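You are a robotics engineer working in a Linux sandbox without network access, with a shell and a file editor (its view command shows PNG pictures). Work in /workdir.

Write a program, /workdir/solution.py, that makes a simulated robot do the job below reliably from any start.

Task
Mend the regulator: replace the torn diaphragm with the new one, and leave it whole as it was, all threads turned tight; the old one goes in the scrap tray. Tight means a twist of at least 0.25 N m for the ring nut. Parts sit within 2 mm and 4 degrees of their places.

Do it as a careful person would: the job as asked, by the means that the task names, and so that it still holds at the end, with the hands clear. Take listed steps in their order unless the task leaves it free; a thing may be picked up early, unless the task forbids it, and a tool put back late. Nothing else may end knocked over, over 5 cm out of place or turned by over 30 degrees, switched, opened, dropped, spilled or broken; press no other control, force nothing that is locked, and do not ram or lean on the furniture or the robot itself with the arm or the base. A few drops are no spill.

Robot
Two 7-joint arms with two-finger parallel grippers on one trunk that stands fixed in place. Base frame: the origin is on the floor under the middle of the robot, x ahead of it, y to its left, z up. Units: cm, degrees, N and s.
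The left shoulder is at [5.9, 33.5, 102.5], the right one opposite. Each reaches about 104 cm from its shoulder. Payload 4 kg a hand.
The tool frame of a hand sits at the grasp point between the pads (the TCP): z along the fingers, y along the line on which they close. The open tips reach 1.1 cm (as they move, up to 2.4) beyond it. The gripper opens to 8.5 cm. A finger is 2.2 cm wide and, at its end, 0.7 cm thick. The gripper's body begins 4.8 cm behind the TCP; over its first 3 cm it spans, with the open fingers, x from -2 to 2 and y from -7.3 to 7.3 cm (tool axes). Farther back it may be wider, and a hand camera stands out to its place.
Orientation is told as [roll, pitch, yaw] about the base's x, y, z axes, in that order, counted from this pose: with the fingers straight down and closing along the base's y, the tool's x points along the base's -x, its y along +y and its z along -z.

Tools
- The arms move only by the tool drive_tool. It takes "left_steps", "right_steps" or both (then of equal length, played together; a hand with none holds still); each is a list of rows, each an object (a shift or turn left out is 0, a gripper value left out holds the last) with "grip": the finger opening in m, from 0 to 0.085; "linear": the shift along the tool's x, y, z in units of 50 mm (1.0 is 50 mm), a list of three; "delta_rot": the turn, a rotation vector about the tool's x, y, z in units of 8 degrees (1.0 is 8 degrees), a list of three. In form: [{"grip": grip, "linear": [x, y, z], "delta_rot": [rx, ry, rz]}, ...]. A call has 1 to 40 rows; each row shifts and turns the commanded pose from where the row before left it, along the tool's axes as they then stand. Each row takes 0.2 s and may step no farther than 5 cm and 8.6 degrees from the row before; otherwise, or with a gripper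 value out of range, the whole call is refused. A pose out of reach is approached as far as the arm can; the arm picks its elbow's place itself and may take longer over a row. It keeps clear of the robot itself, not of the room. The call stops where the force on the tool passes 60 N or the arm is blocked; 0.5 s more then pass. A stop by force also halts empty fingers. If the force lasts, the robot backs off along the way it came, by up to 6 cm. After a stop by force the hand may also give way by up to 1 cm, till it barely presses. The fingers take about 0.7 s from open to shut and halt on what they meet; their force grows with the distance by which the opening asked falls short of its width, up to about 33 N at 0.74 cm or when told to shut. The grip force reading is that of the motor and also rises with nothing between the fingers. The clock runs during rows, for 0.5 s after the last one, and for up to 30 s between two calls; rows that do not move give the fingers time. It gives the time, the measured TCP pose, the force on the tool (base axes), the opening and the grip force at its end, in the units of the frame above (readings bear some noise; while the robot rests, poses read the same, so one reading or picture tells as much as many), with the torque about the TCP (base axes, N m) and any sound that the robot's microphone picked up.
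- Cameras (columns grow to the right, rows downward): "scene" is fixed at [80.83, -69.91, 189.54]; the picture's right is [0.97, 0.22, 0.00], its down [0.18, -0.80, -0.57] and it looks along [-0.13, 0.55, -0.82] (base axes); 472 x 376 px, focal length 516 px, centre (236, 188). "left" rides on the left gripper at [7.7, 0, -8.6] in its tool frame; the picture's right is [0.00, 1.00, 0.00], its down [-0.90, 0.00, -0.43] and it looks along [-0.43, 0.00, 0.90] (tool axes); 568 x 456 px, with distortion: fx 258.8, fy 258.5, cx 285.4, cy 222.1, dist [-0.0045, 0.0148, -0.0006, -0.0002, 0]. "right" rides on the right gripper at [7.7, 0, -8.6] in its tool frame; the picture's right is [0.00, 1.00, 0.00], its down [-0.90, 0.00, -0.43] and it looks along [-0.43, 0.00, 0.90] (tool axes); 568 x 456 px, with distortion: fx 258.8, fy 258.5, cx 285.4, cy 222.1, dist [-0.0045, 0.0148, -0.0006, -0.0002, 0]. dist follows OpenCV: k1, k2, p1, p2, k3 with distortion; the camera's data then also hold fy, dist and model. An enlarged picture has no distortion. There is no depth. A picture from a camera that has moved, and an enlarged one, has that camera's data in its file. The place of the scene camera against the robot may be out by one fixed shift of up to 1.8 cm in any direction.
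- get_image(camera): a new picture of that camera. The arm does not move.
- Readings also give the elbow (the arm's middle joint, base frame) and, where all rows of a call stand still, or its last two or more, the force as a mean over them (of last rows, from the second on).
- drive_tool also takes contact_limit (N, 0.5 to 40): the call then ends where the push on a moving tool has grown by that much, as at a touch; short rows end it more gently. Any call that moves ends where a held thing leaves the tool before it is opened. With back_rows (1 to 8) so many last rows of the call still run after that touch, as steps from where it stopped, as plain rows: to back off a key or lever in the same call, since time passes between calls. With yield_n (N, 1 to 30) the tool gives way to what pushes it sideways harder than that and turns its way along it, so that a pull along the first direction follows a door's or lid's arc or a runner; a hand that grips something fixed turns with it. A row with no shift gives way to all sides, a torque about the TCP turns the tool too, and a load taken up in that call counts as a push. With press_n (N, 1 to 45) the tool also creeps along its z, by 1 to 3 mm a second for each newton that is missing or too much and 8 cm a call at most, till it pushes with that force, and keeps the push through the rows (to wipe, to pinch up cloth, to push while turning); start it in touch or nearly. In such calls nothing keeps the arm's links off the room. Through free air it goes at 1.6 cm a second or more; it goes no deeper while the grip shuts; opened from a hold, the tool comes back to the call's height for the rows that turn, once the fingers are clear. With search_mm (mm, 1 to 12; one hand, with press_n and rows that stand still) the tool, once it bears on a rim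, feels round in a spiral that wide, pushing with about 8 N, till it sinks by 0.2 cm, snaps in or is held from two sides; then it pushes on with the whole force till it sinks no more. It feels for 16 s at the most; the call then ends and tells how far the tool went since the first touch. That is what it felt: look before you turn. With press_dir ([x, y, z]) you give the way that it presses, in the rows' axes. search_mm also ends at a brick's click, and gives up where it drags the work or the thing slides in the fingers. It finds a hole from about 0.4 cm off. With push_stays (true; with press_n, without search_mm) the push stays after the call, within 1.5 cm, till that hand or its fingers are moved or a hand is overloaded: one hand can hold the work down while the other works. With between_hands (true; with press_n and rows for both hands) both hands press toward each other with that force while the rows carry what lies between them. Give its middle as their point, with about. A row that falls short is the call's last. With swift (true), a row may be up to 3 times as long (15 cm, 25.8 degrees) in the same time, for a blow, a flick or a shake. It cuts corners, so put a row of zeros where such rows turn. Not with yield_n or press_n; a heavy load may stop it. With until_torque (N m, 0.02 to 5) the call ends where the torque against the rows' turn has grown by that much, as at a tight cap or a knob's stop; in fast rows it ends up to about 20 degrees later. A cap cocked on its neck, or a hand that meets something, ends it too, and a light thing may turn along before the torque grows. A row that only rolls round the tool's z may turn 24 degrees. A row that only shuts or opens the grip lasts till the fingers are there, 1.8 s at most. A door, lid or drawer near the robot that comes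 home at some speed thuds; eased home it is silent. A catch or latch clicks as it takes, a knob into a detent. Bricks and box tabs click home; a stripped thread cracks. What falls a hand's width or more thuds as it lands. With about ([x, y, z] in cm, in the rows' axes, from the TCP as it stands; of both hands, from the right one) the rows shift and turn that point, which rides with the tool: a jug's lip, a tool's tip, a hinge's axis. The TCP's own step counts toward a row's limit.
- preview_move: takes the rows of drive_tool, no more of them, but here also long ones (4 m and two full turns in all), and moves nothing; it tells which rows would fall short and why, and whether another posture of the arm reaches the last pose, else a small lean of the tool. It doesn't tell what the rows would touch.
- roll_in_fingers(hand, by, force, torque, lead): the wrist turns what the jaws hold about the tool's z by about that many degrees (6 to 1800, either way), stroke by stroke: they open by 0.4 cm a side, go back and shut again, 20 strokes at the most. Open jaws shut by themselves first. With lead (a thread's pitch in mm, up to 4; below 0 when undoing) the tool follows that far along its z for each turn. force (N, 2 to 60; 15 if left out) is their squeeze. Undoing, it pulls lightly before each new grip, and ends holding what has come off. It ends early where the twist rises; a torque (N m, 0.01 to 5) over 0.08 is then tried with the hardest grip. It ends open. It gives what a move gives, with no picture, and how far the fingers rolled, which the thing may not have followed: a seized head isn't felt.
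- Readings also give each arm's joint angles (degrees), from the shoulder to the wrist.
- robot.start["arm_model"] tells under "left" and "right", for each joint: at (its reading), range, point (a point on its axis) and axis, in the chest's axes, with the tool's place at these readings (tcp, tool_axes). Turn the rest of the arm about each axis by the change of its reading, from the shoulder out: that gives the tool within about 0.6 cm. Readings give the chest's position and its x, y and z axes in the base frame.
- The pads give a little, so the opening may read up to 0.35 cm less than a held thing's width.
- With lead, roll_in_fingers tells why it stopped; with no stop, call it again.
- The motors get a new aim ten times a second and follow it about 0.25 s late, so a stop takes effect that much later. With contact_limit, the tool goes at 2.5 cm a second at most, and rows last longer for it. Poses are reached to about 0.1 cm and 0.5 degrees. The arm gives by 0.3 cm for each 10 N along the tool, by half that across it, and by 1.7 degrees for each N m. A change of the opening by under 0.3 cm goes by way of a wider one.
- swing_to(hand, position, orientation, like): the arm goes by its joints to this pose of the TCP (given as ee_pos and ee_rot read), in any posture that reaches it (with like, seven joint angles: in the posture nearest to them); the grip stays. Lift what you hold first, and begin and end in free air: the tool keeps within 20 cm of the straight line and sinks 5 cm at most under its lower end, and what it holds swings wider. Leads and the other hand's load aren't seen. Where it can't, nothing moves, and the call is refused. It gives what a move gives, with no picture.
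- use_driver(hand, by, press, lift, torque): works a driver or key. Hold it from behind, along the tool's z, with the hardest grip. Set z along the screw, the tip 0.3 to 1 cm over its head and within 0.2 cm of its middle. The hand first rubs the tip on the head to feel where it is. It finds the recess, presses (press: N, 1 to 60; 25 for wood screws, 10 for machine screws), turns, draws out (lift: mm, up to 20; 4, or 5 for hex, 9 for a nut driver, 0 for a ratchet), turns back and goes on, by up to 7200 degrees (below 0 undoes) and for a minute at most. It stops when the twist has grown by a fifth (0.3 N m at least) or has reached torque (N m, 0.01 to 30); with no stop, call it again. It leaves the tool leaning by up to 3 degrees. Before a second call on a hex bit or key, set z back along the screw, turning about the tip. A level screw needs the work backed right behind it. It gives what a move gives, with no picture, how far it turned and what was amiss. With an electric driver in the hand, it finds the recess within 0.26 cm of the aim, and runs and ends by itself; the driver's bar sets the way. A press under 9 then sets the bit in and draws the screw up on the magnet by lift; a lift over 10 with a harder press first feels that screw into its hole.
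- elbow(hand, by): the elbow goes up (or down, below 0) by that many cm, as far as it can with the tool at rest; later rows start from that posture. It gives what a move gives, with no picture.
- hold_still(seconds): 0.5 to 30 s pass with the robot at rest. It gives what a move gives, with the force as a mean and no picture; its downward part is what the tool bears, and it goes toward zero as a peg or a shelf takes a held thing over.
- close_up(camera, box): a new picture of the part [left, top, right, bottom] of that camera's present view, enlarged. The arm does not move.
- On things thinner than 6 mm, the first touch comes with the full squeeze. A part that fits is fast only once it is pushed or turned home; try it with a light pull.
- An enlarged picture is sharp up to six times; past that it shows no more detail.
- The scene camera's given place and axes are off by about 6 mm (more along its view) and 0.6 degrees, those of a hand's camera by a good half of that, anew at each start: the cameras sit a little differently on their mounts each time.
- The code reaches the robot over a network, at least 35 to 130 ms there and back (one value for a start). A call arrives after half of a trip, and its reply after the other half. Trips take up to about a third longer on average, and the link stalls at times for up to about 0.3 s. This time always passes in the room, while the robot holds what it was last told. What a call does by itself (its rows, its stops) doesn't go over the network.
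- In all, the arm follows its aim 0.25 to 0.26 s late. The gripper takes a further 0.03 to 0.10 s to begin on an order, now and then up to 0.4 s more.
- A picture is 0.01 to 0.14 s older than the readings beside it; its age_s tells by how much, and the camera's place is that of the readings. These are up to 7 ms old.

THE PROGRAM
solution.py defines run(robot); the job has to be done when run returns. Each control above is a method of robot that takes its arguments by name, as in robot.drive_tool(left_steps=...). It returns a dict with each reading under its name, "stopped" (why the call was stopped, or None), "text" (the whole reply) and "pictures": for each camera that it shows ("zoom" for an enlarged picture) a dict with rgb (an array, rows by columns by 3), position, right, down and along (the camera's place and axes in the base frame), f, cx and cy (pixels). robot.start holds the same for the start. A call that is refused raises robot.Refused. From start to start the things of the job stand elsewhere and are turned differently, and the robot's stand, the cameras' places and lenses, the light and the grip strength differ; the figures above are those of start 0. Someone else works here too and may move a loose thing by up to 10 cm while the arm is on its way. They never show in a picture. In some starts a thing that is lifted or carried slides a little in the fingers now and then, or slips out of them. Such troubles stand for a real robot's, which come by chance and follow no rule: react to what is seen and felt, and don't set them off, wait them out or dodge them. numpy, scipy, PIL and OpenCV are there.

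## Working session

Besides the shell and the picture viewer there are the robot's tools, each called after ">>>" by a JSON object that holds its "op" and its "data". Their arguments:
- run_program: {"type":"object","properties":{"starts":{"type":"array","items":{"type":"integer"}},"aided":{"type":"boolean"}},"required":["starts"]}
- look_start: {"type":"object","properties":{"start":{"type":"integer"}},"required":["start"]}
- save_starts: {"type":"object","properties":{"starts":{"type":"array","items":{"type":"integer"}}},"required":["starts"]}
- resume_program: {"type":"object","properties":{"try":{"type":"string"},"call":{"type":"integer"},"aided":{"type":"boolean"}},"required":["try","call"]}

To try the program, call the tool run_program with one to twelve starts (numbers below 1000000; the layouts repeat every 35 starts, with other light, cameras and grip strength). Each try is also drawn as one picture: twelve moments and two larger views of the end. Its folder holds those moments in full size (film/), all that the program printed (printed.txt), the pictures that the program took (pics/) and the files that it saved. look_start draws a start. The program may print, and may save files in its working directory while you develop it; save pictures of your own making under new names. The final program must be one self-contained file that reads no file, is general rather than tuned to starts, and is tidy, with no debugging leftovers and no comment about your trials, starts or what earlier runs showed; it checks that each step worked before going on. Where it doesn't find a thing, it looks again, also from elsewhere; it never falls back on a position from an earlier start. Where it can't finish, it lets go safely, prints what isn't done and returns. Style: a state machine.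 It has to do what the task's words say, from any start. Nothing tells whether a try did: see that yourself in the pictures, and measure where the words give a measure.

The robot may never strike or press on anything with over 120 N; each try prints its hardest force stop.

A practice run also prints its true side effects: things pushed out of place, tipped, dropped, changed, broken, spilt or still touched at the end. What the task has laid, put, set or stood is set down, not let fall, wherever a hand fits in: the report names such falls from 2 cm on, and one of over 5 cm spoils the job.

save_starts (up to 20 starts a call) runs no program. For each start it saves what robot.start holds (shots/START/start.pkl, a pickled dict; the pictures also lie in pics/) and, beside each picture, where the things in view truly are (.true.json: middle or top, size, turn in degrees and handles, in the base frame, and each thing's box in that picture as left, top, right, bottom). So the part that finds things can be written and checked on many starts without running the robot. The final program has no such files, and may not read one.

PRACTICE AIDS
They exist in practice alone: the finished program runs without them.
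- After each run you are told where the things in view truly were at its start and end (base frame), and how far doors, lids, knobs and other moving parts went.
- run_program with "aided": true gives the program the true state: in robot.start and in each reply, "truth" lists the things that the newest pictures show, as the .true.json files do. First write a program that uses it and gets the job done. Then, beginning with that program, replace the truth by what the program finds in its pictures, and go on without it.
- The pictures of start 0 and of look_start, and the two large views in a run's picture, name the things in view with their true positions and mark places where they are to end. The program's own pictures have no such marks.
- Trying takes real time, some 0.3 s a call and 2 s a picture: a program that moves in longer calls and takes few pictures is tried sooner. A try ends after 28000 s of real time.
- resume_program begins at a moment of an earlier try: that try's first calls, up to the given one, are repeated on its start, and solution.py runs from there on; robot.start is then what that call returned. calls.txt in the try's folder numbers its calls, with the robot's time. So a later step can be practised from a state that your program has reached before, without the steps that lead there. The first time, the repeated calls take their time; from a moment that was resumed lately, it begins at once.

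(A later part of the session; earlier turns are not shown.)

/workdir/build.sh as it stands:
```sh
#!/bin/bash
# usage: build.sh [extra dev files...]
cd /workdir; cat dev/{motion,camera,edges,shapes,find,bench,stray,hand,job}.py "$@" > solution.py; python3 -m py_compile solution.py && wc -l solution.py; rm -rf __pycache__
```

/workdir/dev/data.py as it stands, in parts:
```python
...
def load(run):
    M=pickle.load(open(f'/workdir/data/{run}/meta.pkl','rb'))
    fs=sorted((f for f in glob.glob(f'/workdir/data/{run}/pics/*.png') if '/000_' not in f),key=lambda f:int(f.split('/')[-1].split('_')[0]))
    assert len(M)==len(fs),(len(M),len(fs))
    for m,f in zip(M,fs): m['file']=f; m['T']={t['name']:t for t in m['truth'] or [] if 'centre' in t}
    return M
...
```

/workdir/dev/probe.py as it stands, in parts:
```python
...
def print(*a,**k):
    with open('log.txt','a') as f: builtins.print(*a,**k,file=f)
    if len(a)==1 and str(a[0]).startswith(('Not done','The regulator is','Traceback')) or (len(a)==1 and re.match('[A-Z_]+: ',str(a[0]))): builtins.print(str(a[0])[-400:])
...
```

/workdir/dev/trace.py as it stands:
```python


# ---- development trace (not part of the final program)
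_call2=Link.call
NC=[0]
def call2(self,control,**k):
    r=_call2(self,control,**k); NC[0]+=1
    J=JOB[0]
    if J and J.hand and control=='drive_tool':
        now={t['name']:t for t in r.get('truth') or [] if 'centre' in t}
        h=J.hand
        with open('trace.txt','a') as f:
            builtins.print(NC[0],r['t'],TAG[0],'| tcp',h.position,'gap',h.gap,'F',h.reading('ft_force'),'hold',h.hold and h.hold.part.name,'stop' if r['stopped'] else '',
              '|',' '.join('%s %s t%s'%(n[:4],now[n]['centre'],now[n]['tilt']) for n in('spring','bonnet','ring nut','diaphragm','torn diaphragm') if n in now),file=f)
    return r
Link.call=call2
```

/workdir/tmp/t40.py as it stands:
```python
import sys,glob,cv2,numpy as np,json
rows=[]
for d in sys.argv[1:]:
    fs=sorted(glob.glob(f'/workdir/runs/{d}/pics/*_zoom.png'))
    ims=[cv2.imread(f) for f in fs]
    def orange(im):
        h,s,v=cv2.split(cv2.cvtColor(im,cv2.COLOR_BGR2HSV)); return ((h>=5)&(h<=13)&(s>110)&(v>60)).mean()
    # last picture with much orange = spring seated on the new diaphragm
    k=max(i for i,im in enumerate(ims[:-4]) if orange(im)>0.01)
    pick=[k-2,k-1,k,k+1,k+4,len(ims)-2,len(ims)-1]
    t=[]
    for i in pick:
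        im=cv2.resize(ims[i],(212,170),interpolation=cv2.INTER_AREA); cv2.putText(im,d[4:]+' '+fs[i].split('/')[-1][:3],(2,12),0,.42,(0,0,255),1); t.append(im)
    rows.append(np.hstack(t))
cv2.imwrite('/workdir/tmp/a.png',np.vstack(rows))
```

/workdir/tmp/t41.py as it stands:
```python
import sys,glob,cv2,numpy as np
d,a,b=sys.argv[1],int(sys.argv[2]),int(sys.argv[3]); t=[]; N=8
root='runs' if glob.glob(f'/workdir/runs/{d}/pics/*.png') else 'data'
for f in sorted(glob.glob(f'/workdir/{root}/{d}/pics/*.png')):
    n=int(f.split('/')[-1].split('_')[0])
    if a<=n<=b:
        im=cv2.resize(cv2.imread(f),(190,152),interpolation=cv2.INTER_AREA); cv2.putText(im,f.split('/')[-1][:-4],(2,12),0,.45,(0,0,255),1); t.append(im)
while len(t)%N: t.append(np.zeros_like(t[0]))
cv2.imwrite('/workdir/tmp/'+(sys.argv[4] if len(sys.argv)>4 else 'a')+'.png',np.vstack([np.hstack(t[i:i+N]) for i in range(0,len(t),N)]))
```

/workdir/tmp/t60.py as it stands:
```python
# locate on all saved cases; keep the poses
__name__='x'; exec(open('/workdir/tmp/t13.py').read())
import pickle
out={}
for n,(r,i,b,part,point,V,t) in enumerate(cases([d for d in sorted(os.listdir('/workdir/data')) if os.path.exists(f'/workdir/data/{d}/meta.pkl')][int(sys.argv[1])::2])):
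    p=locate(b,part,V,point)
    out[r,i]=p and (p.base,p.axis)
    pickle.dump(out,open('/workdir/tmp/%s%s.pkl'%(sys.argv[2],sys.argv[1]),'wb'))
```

```bash
cd /workdir && cat dev/motion.py
```

```text
"""Mend the regulator: take it apart, swap the diaphragm, put it together and tighten the nut."""
from collections import Counter
from contextlib import suppress
from dataclasses import dataclass, field
from enum import Enum, auto
from functools import cache, cached_property
from itertools import combinations, compress, product
from typing import NamedTuple

import cv2
import numpy as np
from scipy.ndimage import gaussian_filter1d
from scipy.spatial.transform import Rotation

UP = np.array([0.0, 0.0, 1.0])
MOST_TWIST = 135.0  # of the wrist, either way
FOLDED = 29.0       # the least distance from shoulder to wrist


# ---------------------------------------------------------------- geometry

def unit(v):
    v = np.asarray(v, float)
    return v / (np.linalg.norm(v, axis=-1, keepdims=True) + 1e-12)


def wrap(deg):
    return (deg + 180.0) % 360.0 - 180.0


def towards(deg):
    return np.array([np.cos(np.radians(deg)), np.sin(np.radians(deg)), 0.0])


def bearing(v):
    return float(np.degrees(np.arctan2(v[1], v[0])))


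def flat(v):
    return np.array([v[0], v[1], 0.0])


def span(v):
    """Length of the horizontal part of v."""
    return float(np.hypot(v[0], v[1]))


def angle(a, b):
    return float(np.degrees(np.arccos(np.clip(unit(a) @ unit(b), -1.0, 1.0))))


def turned(rotvec_deg):
    return Rotation.from_rotvec(rotvec_deg, degrees=True).as_matrix()


def rotvec(matrix):
    return Rotation.from_matrix(matrix).as_rotvec(degrees=True)


def swing(a, b):
    """The shortest turn that takes direction a to direction b, as a rotation vector."""
    return unit(np.cross(a, b)) * angle(a, b)


def tool_axes(heading, lean=0.0):
    """Fingers down with the camera on the side of `heading`; the tips lean to that side."""
    return turned(UP * heading) @ turned([0.0, -lean, 0.0]) @ np.diag([1.0, -1.0, -1.0])


def split_axes(axes):
    """A tool's axes as its swing away from straight down and its heading."""
    away = swing(-UP, axes[:, 2])
    return away, bearing((turned(away).T @ axes)[:, 0])


def tip_reach(gap):
    """How far the finger tips stand beyond the TCP at this opening."""
    return 2.4 - 1.3 * (gap / 8.5) ** 2


# ---------------------------------------------------------------- the arms

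class Trouble(Exception):
    """A step did not work out; the state machine looks again and decides what comes next."""


class OutOfReach(Trouble):
    """The arm's joints did not let it get to a pose."""


class Link:
    """The robot together with its newest readings."""

    def __init__(self, robot):
        self.robot = robot
        self.now = dict(robot.start)

    def call(self, control, **arguments):
        try:
            reply = getattr(self.robot, control)(**arguments)
        except self.robot.Refused as refusal:
            raise Trouble(f"{control} was refused: {refusal}") from None
        self.now.update(reply)
        return reply


class Arm:
    """One arm: keeps track of its commanded pose and turns poses into rows."""

    def __init__(self, link, side):
        self.link, self.side = link, side
        model = link.now["arm_model"][side]
        joints = np.array(model["point"])
        self.shoulder = np.array(link.now["chest position"]) + [*joints[0][:2], joints[1][2]]
        self.hand_length = np.linalg.norm(model["tcp"] - joints[5])
        self.upper_arm = np.linalg.norm(joints[3] - joints[1])
        self.forearm = np.linalg.norm(joints[5] - joints[3])
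        self.length = self.upper_arm + self.forearm - 1.5
        self.barred = []  # poses that the arm could not get to
        self.wrist_sign = np.sign(model["axis"][6][2])
        self.free_height = max(self.position[2], self.shoulder[2]) + 4.0
        self.home = flat(self.shoulder) + [30.0, 0.0, self.free_height + 8.0]
        self.home_posture = [*self.reading("joint angles")[:6].tolist(), 0.0]
        self.aim, self.aim_axes = self.position, self.axes
        self.in_free_air = True

    def reading(self, name):
        return np.array(self.link.now[f"{self.side}_{name}"], float)

    @property
    def position(self):
        return self.reading("ee_pos")

    @property
    def axes(self):
        turn = Rotation.from_euler("xyz", self.reading("ee_rot"), degrees=True)
        return turn.as_matrix() @ np.diag([-1.0, 1.0, -1.0])

    @property
    def gap(self):
        return float(self.reading("finger_gap"))

    @property
    def wrist(self):
        """The last joint's angle, counted anticlockwise from above."""
        return self.wrist_sign * self.reading("joint angles")[6]

    @property
    def wound_up(self):
        """Whether the wrist has flipped over, as may happen when the tool leans far."""
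        bent = abs(self.reading("joint angles")[5]) > 35.0
        return bent and abs(self.present_twist() - self.wrist) > 70.0

    def azimuth(self, point):
        return bearing(point - self.shoulder)

    def twist(self, point, axes):
        """The last joint's angle, roughly, with the tool at this pose."""
        return wrap(split_axes(axes)[1] - self.azimuth(point))

    def spare_reach(self, point, axes):
        wrist = point - self.hand_length * axes[..., 2]
        return self.length - np.linalg.norm(wrist - self.shoulder, axis=-1)

    def wrist_bend(self, point, axes):
        """The angle between forearm and tool at a pose, with the elbow up."""
        way = point - self.hand_length * axes[:, 2] - self.shoulder
        far = np.linalg.norm(way)
        cosine = (self.forearm ** 2 + far ** 2 - self.upper_arm ** 2) / (2 * self.forearm * far)
        dip = np.degrees(np.arccos(np.clip(cosine, -1.0, 1.0))) * unit(np.cross(UP, way))
        return angle(turned(dip) @ way, axes[:, 2])

    def joints_allow(self, point, axes):
        """Whether elbow and wrist keep off their end stops at a pose that is within reach."""
        barred = any(span(point - other) < 10.0 and np.linalg.norm(rotvec(axes.T @ turn)) < 35.0
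                     for other, turn in self.barred)
        return (abs(self.twist(point, axes)) < MOST_TWIST and self.wrist_bend(point, axes) < 112.0
                and self.spare_reach(point, axes) < self.length - FOLDED - 2.0 and not barred)

    def drawn_in(self, point, axes):
        """The point, moved level as far as it lies out of reach."""
        wrist = point - self.hand_length * axes[:, 2] - self.shoulder
        limits = np.sqrt(np.maximum(np.square([FOLDED, self.length]) - wrist[2] ** 2, 0.0))
        return point + unit(flat(wrist)) * (np.clip(span(wrist), *limits) - span(wrist))

    def present_twist(self):
        return self.wrist + wrap(self.twist(self.aim, self.aim_axes) - self.wrist)

    def sweep(self, point, axes):
        """Poses on the straight way to a pose, both ends too; the wrist keeps off its end stop."""
        away0, heading0 = split_axes(self.aim_axes)
        away1 = split_axes(axes)[0]
        change = (self.twist(point, axes) - self.present_twist()
                  + wrap(self.azimuth(point) - self.azimuth(self.aim)))
        count = 2 + int(np.linalg.norm(point - self.aim) / 0.6
                        + (abs(change) + np.linalg.norm(away1 - away0)) / 10.0)
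        return [(self.aim + s * (point - self.aim),
                 turned(away0 + s * (away1 - away0)) @ tool_axes(heading0 + s * change))
                for s in np.linspace(0.0, 1.0, count)]

    def move(self, point, axes=None, pace=3.0, grip=None, **options):
        """Go straight to a pose; tells whether the arm got there without a stop."""
        point = np.asarray(point, float)
        poses = [(point, self.aim_axes)] if axes is None else self.sweep(point, axes)
        return self.follow(poses, pace, grip, **options)

    def shift(self, by, **options):
        return self.move(self.aim + by, **options)

    def follow(self, poses, pace=3.0, grip=None, spin=8.0, **options):
        """Run along a list of poses in rows of at most `pace` cm and `spin` degrees."""
        poses = [(self.aim, self.aim_axes)] + list(poses)
        cost = np.cumsum([0.0] + [
            max(np.linalg.norm(b[0] - a[0]) / pace,
                np.linalg.norm(rotvec(a[1].T @ b[1])) / spin, 1e-9)
            for a, b in zip(poses, poses[1:])])
        count = int(np.ceil(cost[-1]))
        stations = []
        for s in np.arange(1, count + 1) * cost[-1] / count:
            i = min(int(np.searchsorted(cost, s)), len(poses) - 1)
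            (p0, a0), (p1, a1) = poses[i - 1], poses[i]
            share = (s - cost[i - 1]) / (cost[i] - cost[i - 1])
            stations.append((p0 + share * (p1 - p0), a0 @ turned(share * rotvec(a0.T @ a1))))
        return all(self.drive(stations[i:i + 40], grip, **options)
                   for i in range(0, count, 40))

    def drive(self, stations, grip=None, **options):
        rows, (point, axes) = [], (self.aim, self.aim_axes)
        for next_point, next_axes in stations:
            rows.append({"linear": (axes.T @ (next_point - point) / 5.0).round(6).tolist(),
                         "delta_rot": (rotvec(axes.T @ next_axes) / 8.0).round(6).tolist()})
            point, axes = next_point, next_axes
        if grip is not None:
            rows[0]["grip"] = float(np.clip(grip, 0.0, 8.5)) / 100.0
        reply = self.link.call("drive_tool", **{f"{self.side}_steps": rows}, **options)
        arrived = not reply["stopped"] and "out of reach" not in reply["text"]
        if arrived:
            self.aim, self.aim_axes = point, axes
            if np.linalg.norm(self.reading("ft_force")) < 2.0 and self.in_free_air:
                self.trim_aim()
        elif "on the row's line" in (reply["stopped"] or ""):
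            way = unit(point - self.aim)
            self.aim = self.aim + way * (way @ (self.position - self.aim))
            if np.linalg.norm(rotvec(axes.T @ self.aim_axes)) > 0.01:
                self.aim, self.aim_axes = self.position, self.axes
        else:
            self.aim, self.aim_axes = self.position, self.axes
        return arrived

    def rise(self):
        """Go up into free air and bring the tool upright, rolling off the wrist's end stop."""
        excess = self.wrist - np.clip(self.wrist, -MOST_TWIST, MOST_TWIST)
        axes = tool_axes(split_axes(self.aim_axes)[1] - excess)
        self.follow([(self.drawn_in(flat(self.aim) + UP * self.free_height, axes), axes)])

    def unwind(self):
        """Swing the arm back into a plain posture."""
        self.rise()
        for place in (self.home, self.home + 18.0 * towards(0.0)):
            with suppress(Trouble):
                self.link.call("swing_to", hand=self.side, position=place.tolist(),
                               orientation=[0.0, 0.0, 180.0], like=self.home_posture)
                break
        self.aim, self.aim_axes = self.position, self.axes

    def park(self):
        """Go up and out of the way, in front of the own shoulder."""
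        self.rise()
        axes = tool_axes(np.copysign(90.0, self.present_twist()))
        if self.wound_up or not self.move(self.home, axes):
            self.unwind()

        self.drive([(self.aim, self.aim_axes)], opening)

    def force(self, rows=4):
        """The mean force on the resting tool."""
        self.link.call("drive_tool", **{f"{self.side}_steps": [{}] * rows})
        return self.reading("mean force")

    def trim_aim(self):
        """In free air the measured pose scatters round the commanded one: lean towards it."""
        miss, skew = self.position - self.aim, rotvec(self.axes @ self.aim_axes.T)
        self.aim = self.aim + miss * (0.25 if np.linalg.norm(miss) < 0.3 else 0.7)
        self.aim_axes = turned(skew * (0.25 if np.linalg.norm(skew) < 0.7 else 0.7)) @ self.aim_axes
```

>>> {"op": "run_program", "data": {"starts": [41001,42014,43027,44040,45053,46066,47079,48092,49105,50118,51131,52144]}}

```text
start 41001: the program ran to its end; ended at 531 s after 299 calls; force stops 0; side effects: none; picture: runs/067_start41001/film.png
truly, at the start (base frame, cm): diaphragm middle [62.6, -14.0, 75.1], turned -176.0 degrees; bonnet middle [60.8, 1.4, 82.3], turned -45.0 degrees; ring nut middle [60.8, 1.4, 80.2], turned -45.0 degrees; scrap tray top [73.9, -20.9, 74.4], turned 172.0 degrees
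truly, at the end (base frame, cm): bonnet middle [60.8, 1.4, 82.3], turned -45.0 degrees; ring nut middle [60.8, 1.4, 80.2], turned -37.0 degrees; torn diaphragm middle [73.8, -20.9, 75.5], turned -45.0 degrees; scrap tray top [74.0, -20.9, 74.4], turned 172.0 degrees
truly, parts that move: brown kit box inner wall turns from 90 (shut) to 0 (open) degrees: 0 at the start, 0 to 0 on the way, 0 at the end; brown kit box wall top turns from 90 (shut) to 0 (open) degrees: -0 at the start, -0 to -0 on the way, -0 at the end; brown kit box right front ear turns from 90 (shut) to 0 (open) degrees: -0 at the start, -0 to -0 on the way, -0 at the end; brown kit box front wall turns from 90 (shut) to 0 (open) degrees: -0 at the start, -0 to -0 on the way, -0 at the end; brown kit box left front ear turns from 90 (shut) to 0 (open) degrees: -0 at the start, -0 to -0 on the way, -0 at the end
The regulator is mended.

start 42014: the program ran to its end; ended at 505 s after 303 calls; force stops 0; side effects: none; picture: runs/067_start42014/film.png
truly, at the start (base frame, cm): diaphragm middle [65.5, 31.2, 75.1], turned -144.0 degrees; bonnet middle [47.0, 44.0, 82.3], turned 0.0 degrees; ring nut middle [47.0, 44.0, 80.2], turned 0.0 degrees; scrap tray top [61.9, 48.2, 74.4], turned 143.0 degrees; regulator leaflet middle [51.2, 71.2, 87.3], turned -1.0 degrees; scrap tray middle [61.9, 48.2, 75.2], turned 143.0 degrees
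truly, at the end (base frame, cm): bonnet middle [47.0, 44.0, 82.3], turned 0.0 degrees; ring nut middle [47.0, 44.0, 80.2], turned 24.0 degrees; torn diaphragm middle [62.0, 48.3, 75.5], turned 0.0 degrees; scrap tray top [61.9, 48.2, 74.4], turned 143.0 degrees
truly, parts that move: brown kit box inner wall turns from 90 (shut) to 0 (open) degrees: 0 at the start, 0 to 0 on the way, 0 at the end
FIT: the ring nut is not in the fingers
The regulator is mended.

start 43027: the program ran to its end; ended at 484 s after 292 calls; force stops 0; side effects: none; picture: runs/067_start43027/film.png
truly, at the start (base frame, cm): diaphragm middle [84.3, -7.6, 75.1], turned 163.0 degrees; bonnet middle [64.3, 5.0, 82.3], turned -45.0 degrees; ring nut middle [64.3, 5.0, 80.2], turned -45.0 degrees; scrap tray top [61.2, -6.6, 74.4], turned 152.0 degrees; scrap tray middle [61.2, -6.6, 75.2], turned 152.0 degrees; regulator leaflet middle [86.5, 18.0, 87.3], turned -30.0 degrees
truly, at the end (base frame, cm): bonnet middle [64.3, 5.0, 82.3], turned -45.0 degrees; ring nut middle [64.3, 5.0, 80.2], turned -38.0 degrees; torn diaphragm middle [61.0, -6.5, 75.5], turned -45.0 degrees; scrap tray top [61.2, -6.6, 74.4], turned 152.0 degrees
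truly, parts that move: brown kit box inner wall turns from 90 (shut) to 0 (open) degrees: 0 at the start, 0 to 0 on the way, 0 at the end; brown kit box wall top turns from 90 (shut) to 0 (open) degrees: -0 at the start, -0 to -0 on the way, -0 at the end; brown kit box front wall turns from 90 (shut) to 0 (open) degrees: -0 at the start, -0 to -0 on the way, -0 at the end; brown kit box right front ear turns from 90 (shut) to 0 (open) degrees: -0 at the start, -0 to -0 on the way, -0 at the end; brown kit box left front ear turns from 90 (shut) to 0 (open) degrees: -0 at the start, -0 to -0 on the way, -0 at the end
The regulator is mended.

start 44040: the program ran to its end; ended at 487 s after 292 calls; force stops 0; side effects: none; picture: runs/067_start44040/film.png
truly, at the start (base frame, cm): diaphragm middle [56.7, -1.3, 75.1], turned 156.0 degrees; bonnet middle [64.3, 5.0, 82.3], turned -45.0 degrees; ring nut middle [64.3, 5.0, 80.2], turned -45.0 degrees; scrap tray top [75.5, -20.5, 74.4], turned -82.0 degrees
truly, at the end (base frame, cm): bonnet middle [64.3, 4.9, 82.3], turned -45.0 degrees; ring nut middle [64.3, 5.0, 80.2], turned -21.0 degrees; torn diaphragm middle [75.4, -20.5, 75.5], turned -45.0 degrees; scrap tray top [75.5, -20.5, 74.4], turned -82.0 degrees
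truly, parts that move: brown kit box inner wall turns from 90 (shut) to 0 (open) degrees: 0 at the start, 0 to 0 on the way, 0 at the end; brown kit box right front ear turns from 90 (shut) to 0 (open) degrees: -0 at the start, -0 to -0 on the way, -0 at the end; brown kit box front wall turns from 90 (shut) to 0 (open) degrees: -0 at the start, -0 to -0 on the way, -0 at the end
The regulator is mended.

start 45053: the program ran to its end; ended at 499 s after 298 calls; force stops 0; side effects: none; picture: runs/067_start45053/film.png
truly, at the start (base frame, cm): diaphragm middle [69.0, -19.0, 75.1], turned -146.0 degrees; bonnet middle [64.3, 5.0, 82.3], turned -45.0 degrees; ring nut middle [64.3, 5.0, 80.2], turned -45.0 degrees; scrap tray top [77.4, -4.8, 74.4], turned -132.0 degrees
truly, at the end (base frame, cm): bonnet middle [64.4, 5.0, 82.3], turned -45.0 degrees; ring nut middle [64.3, 5.0, 80.2], turned -22.0 degrees; torn diaphragm middle [77.3, -4.8, 75.5], turned -45.0 degrees; scrap tray top [77.5, -4.8, 74.4], turned -132.0 degrees
truly, parts that move: brown kit box inner wall turns from 90 (shut) to 0 (open) degrees: 0 at the start, 0 to 0 on the way, 0 at the end; brown kit box right front ear turns from 90 (shut) to 0 (open) degrees: -0 at the start, -0 to -0 on the way, -0 at the end
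The regulator is mended.

start 46066: the program ran to its end; ended at 491 s after 295 calls; force stops 0; side effects: none; picture: runs/067_start46066/film.png
truly, at the start (base frame, cm): diaphragm middle [67.0, -15.9, 75.1], turned -137.0 degrees; bonnet middle [64.3, 4.9, 82.3], turned -45.0 degrees; ring nut middle [64.3, 4.9, 80.2], turned -45.0 degrees; scrap tray top [84.7, -8.9, 74.4], turned -98.0 degrees
truly, at the end (base frame, cm): bonnet middle [64.4, 4.9, 82.3], turned -47.0 degrees; ring nut middle [64.3, 4.9, 80.2], turned -23.0 degrees; torn diaphragm middle [84.7, -8.9, 75.5], turned -45.0 degrees; scrap tray top [84.8, -8.9, 74.4], turned -98.0 degrees
truly, parts that move: brown kit box inner wall turns from 90 (shut) to 0 (open) degrees: 0 at the start, 0 to 0 on the way, 0 at the end; brown kit box wall top turns from 90 (shut) to 0 (open) degrees: -0 at the start, -0 to -0 on the way, -0 at the end; brown kit box left front ear turns from 90 (shut) to 0 (open) degrees: -0 at the start, -0 to -0 on the way, -0 at the end; brown kit box front wall turns from 90 (shut) to 0 (open) degrees: -0 at the start, -0 to -0 on the way, -0 at the end
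The regulator is mended.

start 47079: the program ran to its end; ended at 519 s after 303 calls; force stops 0; side effects: none; picture: runs/067_start47079/film.png
truly, at the start (base frame, cm): diaphragm middle [66.2, -6.8, 75.1], turned 107.0 degrees; bonnet middle [64.3, 5.0, 82.3], turned -45.0 degrees; ring nut middle [64.3, 5.0, 80.2], turned -45.0 degrees; scrap tray top [74.7, -15.2, 74.4], turned -42.0 degrees
truly, at the end (base frame, cm): bonnet middle [64.4, 4.9, 82.3], turned -45.0 degrees; ring nut middle [64.3, 5.0, 80.2], turned -39.0 degrees; torn diaphragm middle [74.6, -15.3, 75.5], turned -45.0 degrees; scrap tray top [74.7, -15.2, 74.4], turned -42.0 degrees
truly, parts that move: brown kit box inner wall turns from 90 (shut) to 0 (open) degrees: 0 at the start, 0 to 0 on the way, 0 at the end; brown kit box wall top turns from 90 (shut) to 0 (open) degrees: -0 at the start, -0 to -0 on the way, -0 at the end
The regulator is mended.

start 48092: the program ran to its end; ended at 437 s after 258 calls; force stops 0; side effects: none; picture: runs/067_start48092/film.png
truly, at the start (base frame, cm): diaphragm middle [67.4, -20.6, 75.1], turned 65.0 degrees; bonnet middle [57.3, -2.1, 82.3], turned -45.0 degrees; ring nut middle [57.3, -2.1, 80.2], turned -45.0 degrees; scrap tray top [88.1, -20.4, 74.4], turned -30.0 degrees
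truly, at the end (base frame, cm): diaphragm middle [57.3, -2.1, 80.7], turned 64.0 degrees; bonnet middle [57.2, -2.1, 82.3], turned -45.0 degrees; ring nut middle [57.3, -2.1, 80.2], turned -39.0 degrees; torn diaphragm middle [88.1, -20.5, 75.5], turned -60.0 degrees; scrap tray top [88.1, -20.4, 74.4], turned -30.0 degrees
truly, parts that move: brown kit box inner wall turns from 90 (shut) to 0 (open) degrees: 0 at the start, 0 to 0 on the way, 0 at the end; brown kit box wall top turns from 90 (shut) to 0 (open) degrees: -0 at the start, -0 to -0 on the way, -0 at the end; brown kit box right front ear turns from 90 (shut) to 0 (open) degrees: -0 at the start, -0 to -0 on the way, -0 at the end; brown kit box left front ear turns from 90 (shut) to 0 (open) degrees: -0 at the start, -0 to -0 on the way, -0 at the end; brown kit box front wall turns from 90 (shut) to 0 (open) degrees: -0 at the start, -0 to -0 on the way, -0 at the end; brown kit box left side turns from 90 (shut) to 0 (open) degrees: 0 at the start, 0 to 0 on the way, 0 at the end
The regulator is mended.

start 49105: the program ran to its end; ended at 493 s after 292 calls; force stops 0; side effects: none; picture: runs/067_start49105/film.png
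truly, at the start (base frame, cm): diaphragm middle [64.0, 6.0, 75.1], turned -63.0 degrees; bonnet middle [57.3, -2.1, 82.3], turned -45.0 degrees; ring nut middle [57.3, -2.1, 80.2], turned -45.0 degrees; scrap tray top [74.4, -18.2, 74.4], turned -59.0 degrees
truly, at the end (base frame, cm): diaphragm middle [57.3, -2.1, 80.7], turned -63.0 degrees; bonnet middle [57.3, -2.1, 82.3], turned -45.0 degrees; ring nut middle [57.3, -2.1, 80.2], turned -156.0 degrees; torn diaphragm middle [74.3, -18.2, 75.5], turned -44.0 degrees; scrap tray top [74.4, -18.1, 74.4], turned -59.0 degrees
truly, parts that move: brown kit box inner wall turns from 90 (shut) to 0 (open) degrees: 0 at the start, 0 to 0 on the way, 0 at the end; brown kit box wall top turns from 90 (shut) to 0 (open) degrees: -0 at the start, -0 to -0 on the way, -0 at the end; brown kit box front wall turns from 90 (shut) to 0 (open) degrees: -0 at the start, -0 to -0 on the way, -0 at the end
The regulator is mended.

start 50118: the program ran to its end; ended at 518 s after 304 calls; force stops 0; side effects: none; picture: runs/067_start50118/film.png
truly, at the start (base frame, cm): diaphragm middle [70.2, -20.9, 75.1], turned -25.0 degrees; bonnet middle [64.3, 5.0, 82.3], turned -45.0 degrees; ring nut middle [64.3, 5.0, 80.2], turned -45.0 degrees; scrap tray top [84.7, -8.9, 74.4], turned 86.0 degrees
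truly, at the end (base frame, cm): bonnet middle [64.4, 4.9, 82.3], turned -44.0 degrees; ring nut middle [64.3, 5.0, 80.2], turned -175.0 degrees; torn diaphragm middle [84.7, -8.8, 75.5], turned -45.0 degrees; scrap tray top [84.7, -8.9, 74.4], turned 86.0 degrees
truly, parts that move: brown kit box inner wall turns from 90 (shut) to 0 (open) degrees: 0 at the start, 0 to 0 on the way, 0 at the end; brown kit box right front ear turns from 90 (shut) to 0 (open) degrees: -0 at the start, -0 to -0 on the way, -0 at the end; brown kit box wall top turns from 90 (shut) to 0 (open) degrees: -0 at the start, -0 to -0 on the way, -0 at the end; brown kit box left front ear turns from 90 (shut) to 0 (open) degrees: -0 at the start, -0 to -0 on the way, -0 at the end; brown kit box front wall turns from 90 (shut) to 0 (open) degrees: -0 at the start, -0 to -0 on the way, -0 at the end
The regulator is mended.

start 51131: the program ran to its end; ended at 502 s after 293 calls; force stops 0; side effects: none; picture: runs/067_start51131/film.png
truly, at the start (base frame, cm): diaphragm middle [65.1, -13.7, 75.1], turned -46.0 degrees; bonnet middle [60.8, 1.4, 82.3], turned -45.0 degrees; ring nut middle [60.8, 1.4, 80.2], turned -45.0 degrees; scrap tray top [76.9, -32.4, 74.4], turned -49.0 degrees; regulator leaflet middle [85.4, 9.1, 87.3], turned -27.0 degrees; scrap tray middle [76.9, -32.4, 75.2], turned -49.0 degrees
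truly, at the end (base frame, cm): bonnet middle [60.8, 1.5, 82.3], turned -46.0 degrees; ring nut middle [60.8, 1.4, 80.2], turned -99.0 degrees; torn diaphragm middle [76.8, -32.4, 75.5], turned -44.0 degrees; scrap tray top [76.9, -32.4, 74.4], turned -49.0 degrees
truly, parts that move: brown kit box inner wall turns from 90 (shut) to 0 (open) degrees: 0 at the start, 0 to 0 on the way, 0 at the end; brown kit box wall top turns from 90 (shut) to 0 (open) degrees: -0 at the start, -0 to -0 on the way, -0 at the end; brown kit box right front ear turns from 90 (shut) to 0 (open) degrees: -0 at the start, -0 to -0 on the way, -0 at the end; brown kit box front wall turns from 90 (shut) to 0 (open) degrees: -0 at the start, -0 to -0 on the way, -0 at the end; brown kit box left front ear turns from 90 (shut) to 0 (open) degrees: -0 at the start, -0 to -0 on the way, -0 at the end; brown kit box right side turns from 90 (shut) to 0 (open) degrees: 0 at the start, 0 to 0 on the way, 0 at the end
The regulator is mended.

start 52144: the program ran to its end; ended at 535 s after 315 calls; force stops 0; side effects: none; picture: runs/067_start52144/film.png
truly, at the start (base frame, cm): diaphragm middle [61.8, -15.4, 75.1], turned 160.0 degrees; bonnet middle [60.8, 1.4, 82.3], turned -45.0 degrees; ring nut middle [60.8, 1.4, 80.2], turned -45.0 degrees; scrap tray top [75.9, -20.1, 74.4], turned 153.0 degrees
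truly, at the end (base frame, cm): bonnet middle [60.8, 1.4, 82.3], turned -46.0 degrees; ring nut middle [60.8, 1.4, 80.2], turned -173.0 degrees; torn diaphragm middle [75.8, -20.1, 75.5], turned -44.0 degrees; scrap tray top [75.9, -20.1, 74.4], turned 153.0 degrees
truly, parts that move: brown kit box inner wall turns from 90 (shut) to 0 (open) degrees: 0 at the start, 0 to 0 on the way, 0 at the end; brown kit box wall top turns from 90 (shut) to 0 (open) degrees: -0 at the start, -0 to -0 on the way, -0 at the end; brown kit box front wall turns from 90 (shut) to 0 (open) degrees: -0 at the start, -0 to -0 on the way, -0 at the end; brown kit box right front ear turns from 90 (shut) to 0 (open) degrees: -0 at the start, -0 to -0 on the way, -0 at the end; brown kit box left front ear turns from 90 (shut) to 0 (open) degrees: -0 at the start, -0 to -0 on the way, -0 at the end
The regulator is mended.
```

```bash
cd /workdir && ./keep.sh 067; pgrep -fa t60.py; cat tmp/o1 tmp/o2; python3 tmp/t40.py 067_start41001 067_start42014 067_start43027 067_start44040 067_start45053 067_start46066 && cp tmp/a.png tmp/b.png && python3 tmp/t40.py 067_start47079 067_start48092 067_start49105 067_start50118 067_start51131 067_start52144; mkdir -p tmp/dev_final_c && cp dev/{motion,camera,edges,shapes,find,bench,stray,hand,job}.py tmp/dev_final_c/; cmp solution.py tmp/final_c.py && echo isC
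```

```text
3.7G
/dev/vda        252G  9.7G   72G  12% /
isC
```

View /workdir/tmp/b.png

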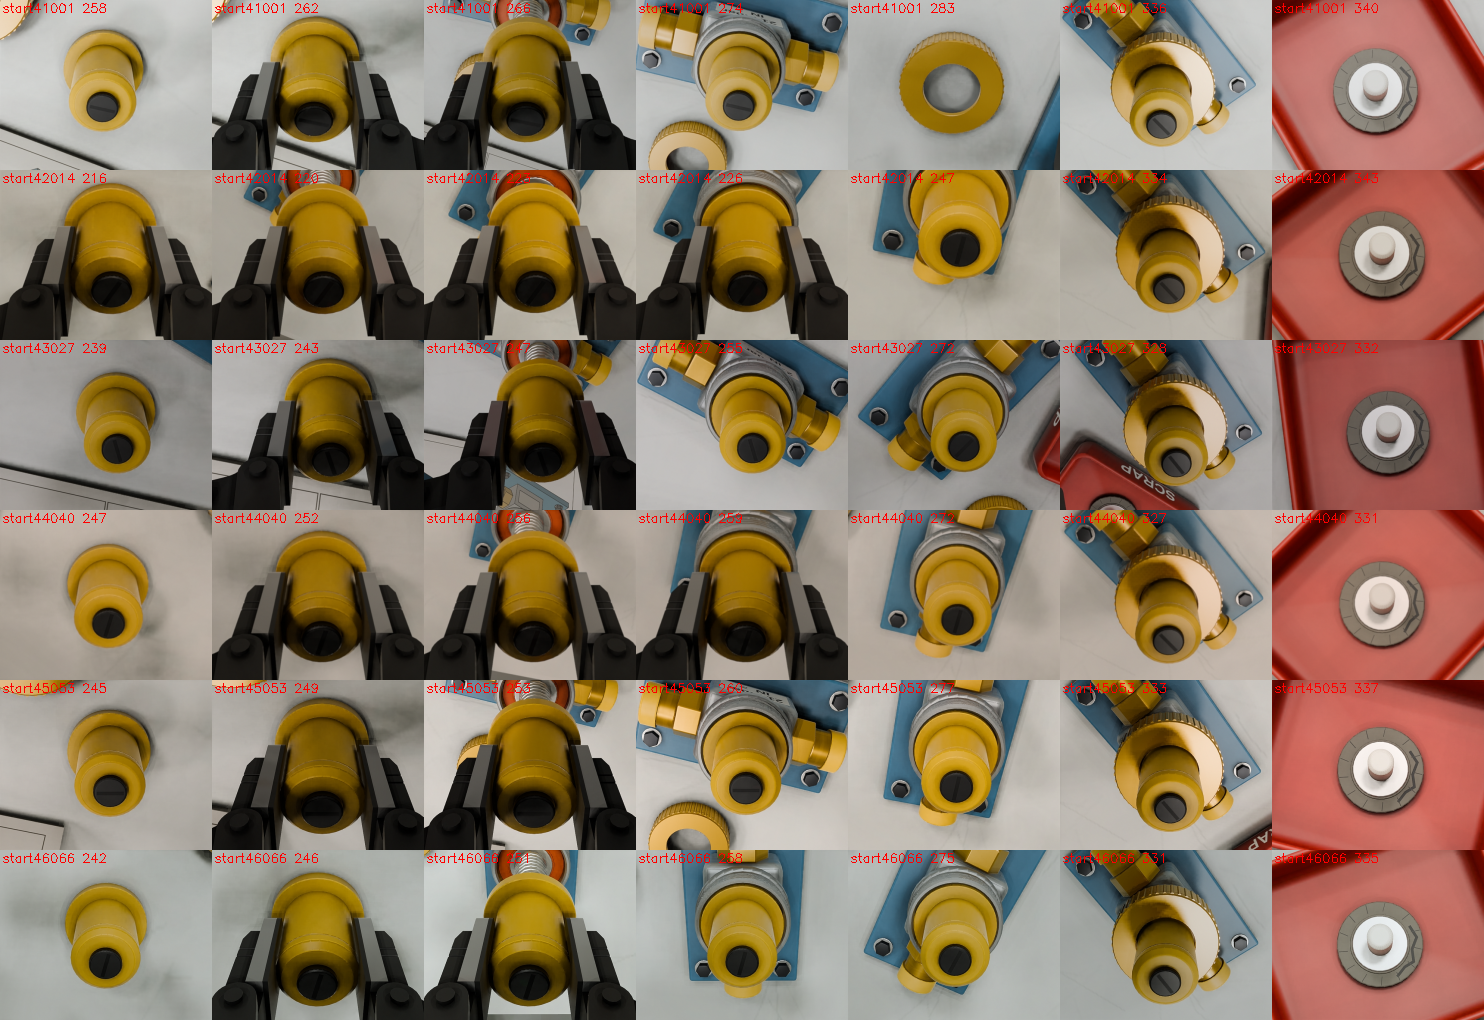

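View /workdir/tmp/a.png

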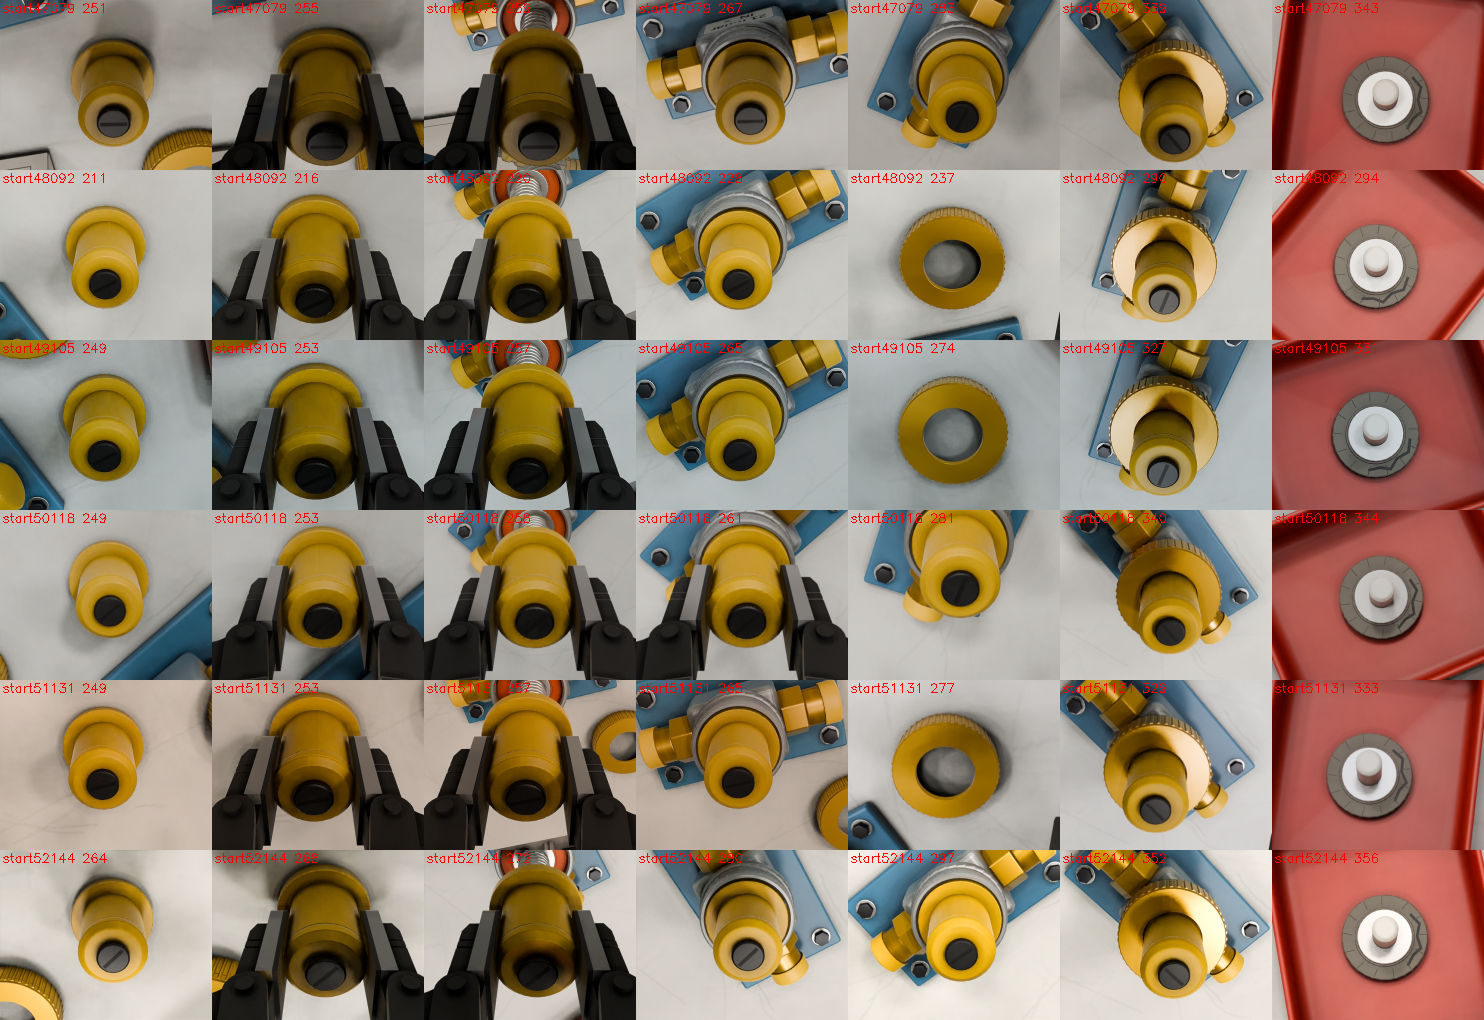

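```bash
cd /workdir && cat > tmp/t70.py <<'E'
import pickle,numpy as np
B={};C={}
for k in '01':
    B.update(pickle.load(open(f'/workdir/tmp/posesB{k}.pkl','rb'))); C.update(pickle.load(open(f'/workdir/tmp/posesC{k}.pkl','rb')))
print(len(B),len(C),len(set(B)&set(C)))
for k in sorted(set(B)&set(C)):
    b,c=B[k],C[k]
    if (b is None)!=(c is None): print(k,b,c)
    elif b is not None:
        d=np.linalg.norm(b[0]-c[0]); a=np.degrees(np.arccos(np.clip(b[1]@c[1],-1,1)))
        if (d>0.3 or a>6) and a<170: print(k,round(d,2),round(a),b[0].round(1),c[0].round(1))
print('none in C',[k for k in sorted(C) if C[k] is None])
E
python3 tmp/t70.py; ls runs/067_start42014/pics | wc -l; ls runs/067_start42014/pics | tail -40 | tr '\n' ' '
```

```text
425 539 425
none in C [('032_start15', 70), ('033_start1', 26), ('033_start1', 41), ('033_start1', 44), ('033_start1', 64), ('033_start1', 67), ('033_start1', 70), ('033_start1', 87), ('033_start1', 90), ('034_start40', 29), ('035_start14', 26), ('037_start12', 42), ('037_start12', 57), ('037_start12', 72), ('038_start73', 23), ('038_start73', 46), ('038_start73', 53), ('038_start73', 56), ('038_start73', 59), ('038_start73', 72), ('038_start73', 79), ('038_start73', 82), ('038_start73', 85), ('038_start73', 98), ('038_start73', 105), ('038_start73', 108), ('038_start79', 18), ('043_start0', 38), ('043_start0', 51), ('043_start0', 54), ('043_start1', 24), ('043_start6', 34), ('043_start6', 47), ('043_start6', 50), ('043_start6', 73), ('043_start6', 76), ('043_start6', 99), ('043_start6', 102), ('043_start6', 119), ('043_start6', 122), ('043_start6', 139), ('043_start6', 142), ('043_start7', 34), ('047_start122', 28), ('059_start13', 47), ('059_start13', 73), ('059_start13', 108), ('059_start13', 111), ('059_start5', 46), ('066_start30001',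 33), ('066_start30034', 95), ('066_start30034', 100), ('066_start30034', 105), ('066_start30034', 112), ('066_start30034', 115), ('066_start30034', 122), ('066_start30034', 125), ('066_start30034', 128), ('066_start30034', 133), ('066_start30034', 144), ('066_start30034', 149), ('066_start30034', 158), ('066_start30034', 161), ('066_start30034', 168), ('066_start30034', 171), ('066_start30034', 174), ('066_start30034', 182), ('066_start30034', 193), ('066_start30034', 198), ('066_start30034', 207), ('066_start30034', 210), ('066_start30034', 217), ('066_start30034', 220), ('066_start30034', 223), ('066_start30034', 231), ('066_start30034', 236), ('066_start30034', 241), ('066_start30034', 250), ('066_start30034', 253), ('066_start30034', 260), ('066_start30034', 263), ('066_start30034', 266), ('066_start30034', 274), ('066_start30034', 279), ('066_start30034', 284), ('066_start30034', 293), ('066_start30034', 296), ('066_start30034', 303), ('066_start30034', 306), ('066_start30034', 309), ('066_start30034', 317), ('066_start30034', 320), ('066_start30045', 59), ('066_start30045', 76), ('066_start30045', 96), ('066_start30056', 48), ('066_start30056', 86)]
114
223_zoom.json 223_zoom.png 226_zoom.json 226_zoom.png 233_zoom.json 233_zoom.png 236_zoom.json 236_zoom.png 247_zoom.json 247_zoom.png 250_zoom.json 250_zoom.png 253_zoom.json 253_zoom.png 257_zoom.json 257_zoom.png 265_left.json 265_left.png 268_left.json 268_left.png 271_zoom.json 271_zoom.png 274_zoom.json 274_zoom.png 278_zoom.json 278_zoom.png 282_zoom.json 282_zoom.png 286_zoom.json 286_zoom.png 290_zoom.json 290_zoom.png 298_zoom.json 298_zoom.png 334_zoom.json 334_zoom.png 342_left.json 342_left.png 343_zoom.json 343_zoom.png 
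```

```bash
cd /workdir && python3 tmp/t41.py 067_start42014 247 343 a; ls runs/067_start42014; grep -n -i -E "left the tool|thud|stopped" runs/067_start42014/calls.txt | cut -c1-260 | tail -20; sed -n 218,236p runs/067_start42014/calls.txt | cut -c1-220
```

```text
calls.txt
film
film.png
pics
printed.txt
solution.py
218 342.5 s close_up
219 343.6 s drive_tool
220 346.1 s drive_tool
221 347.8 s drive_tool
222 347.9 s close_up
223 349.3 s drive_tool
224 350.4 s drive_tool
225 351.8 s drive_tool
226 353.1 s drive_tool
227 354.1 s drive_tool
228 355.5 s drive_tool
229 355.5 s get_image
230 356.3 s drive_tool
231 358.3 s drive_tool
232 358.4 s get_image
233 362.2 s drive_tool
234 363.4 s drive_tool
235 363.4 s close_up
236 367.2 s drive_tool
```

View /workdir/tmp/a.png

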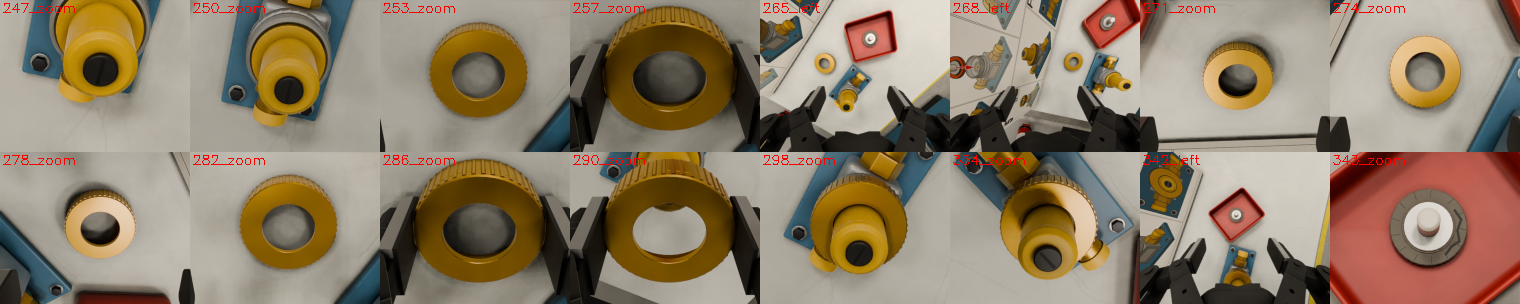

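View /workdir/runs/067_start42014/film.png

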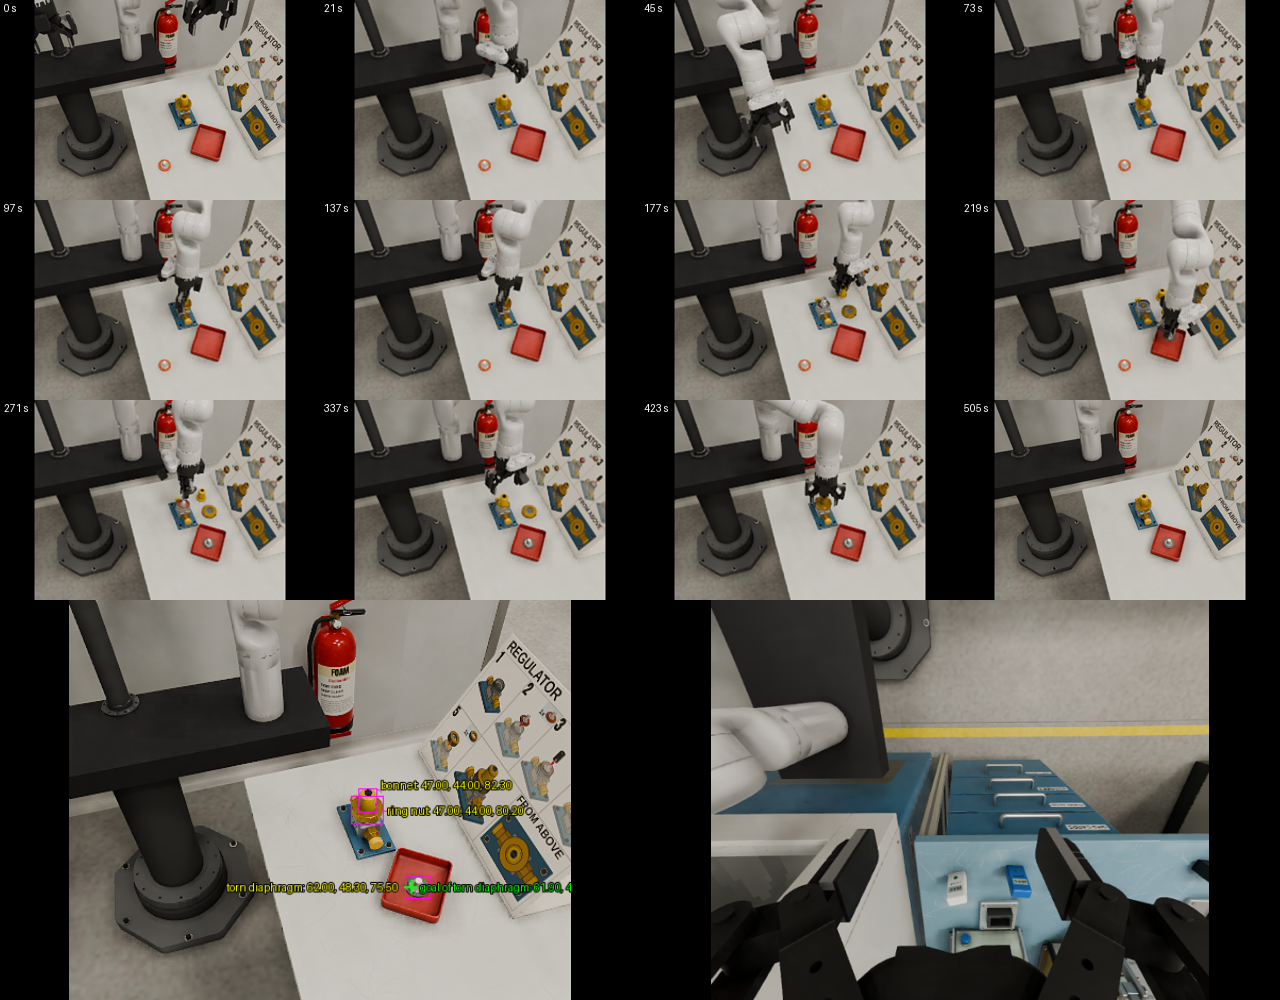

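```bash
cd /workdir
./build.sh dev/probe.py dev/trace.py dev/slip.py
```

```text
2407 solution.py
```

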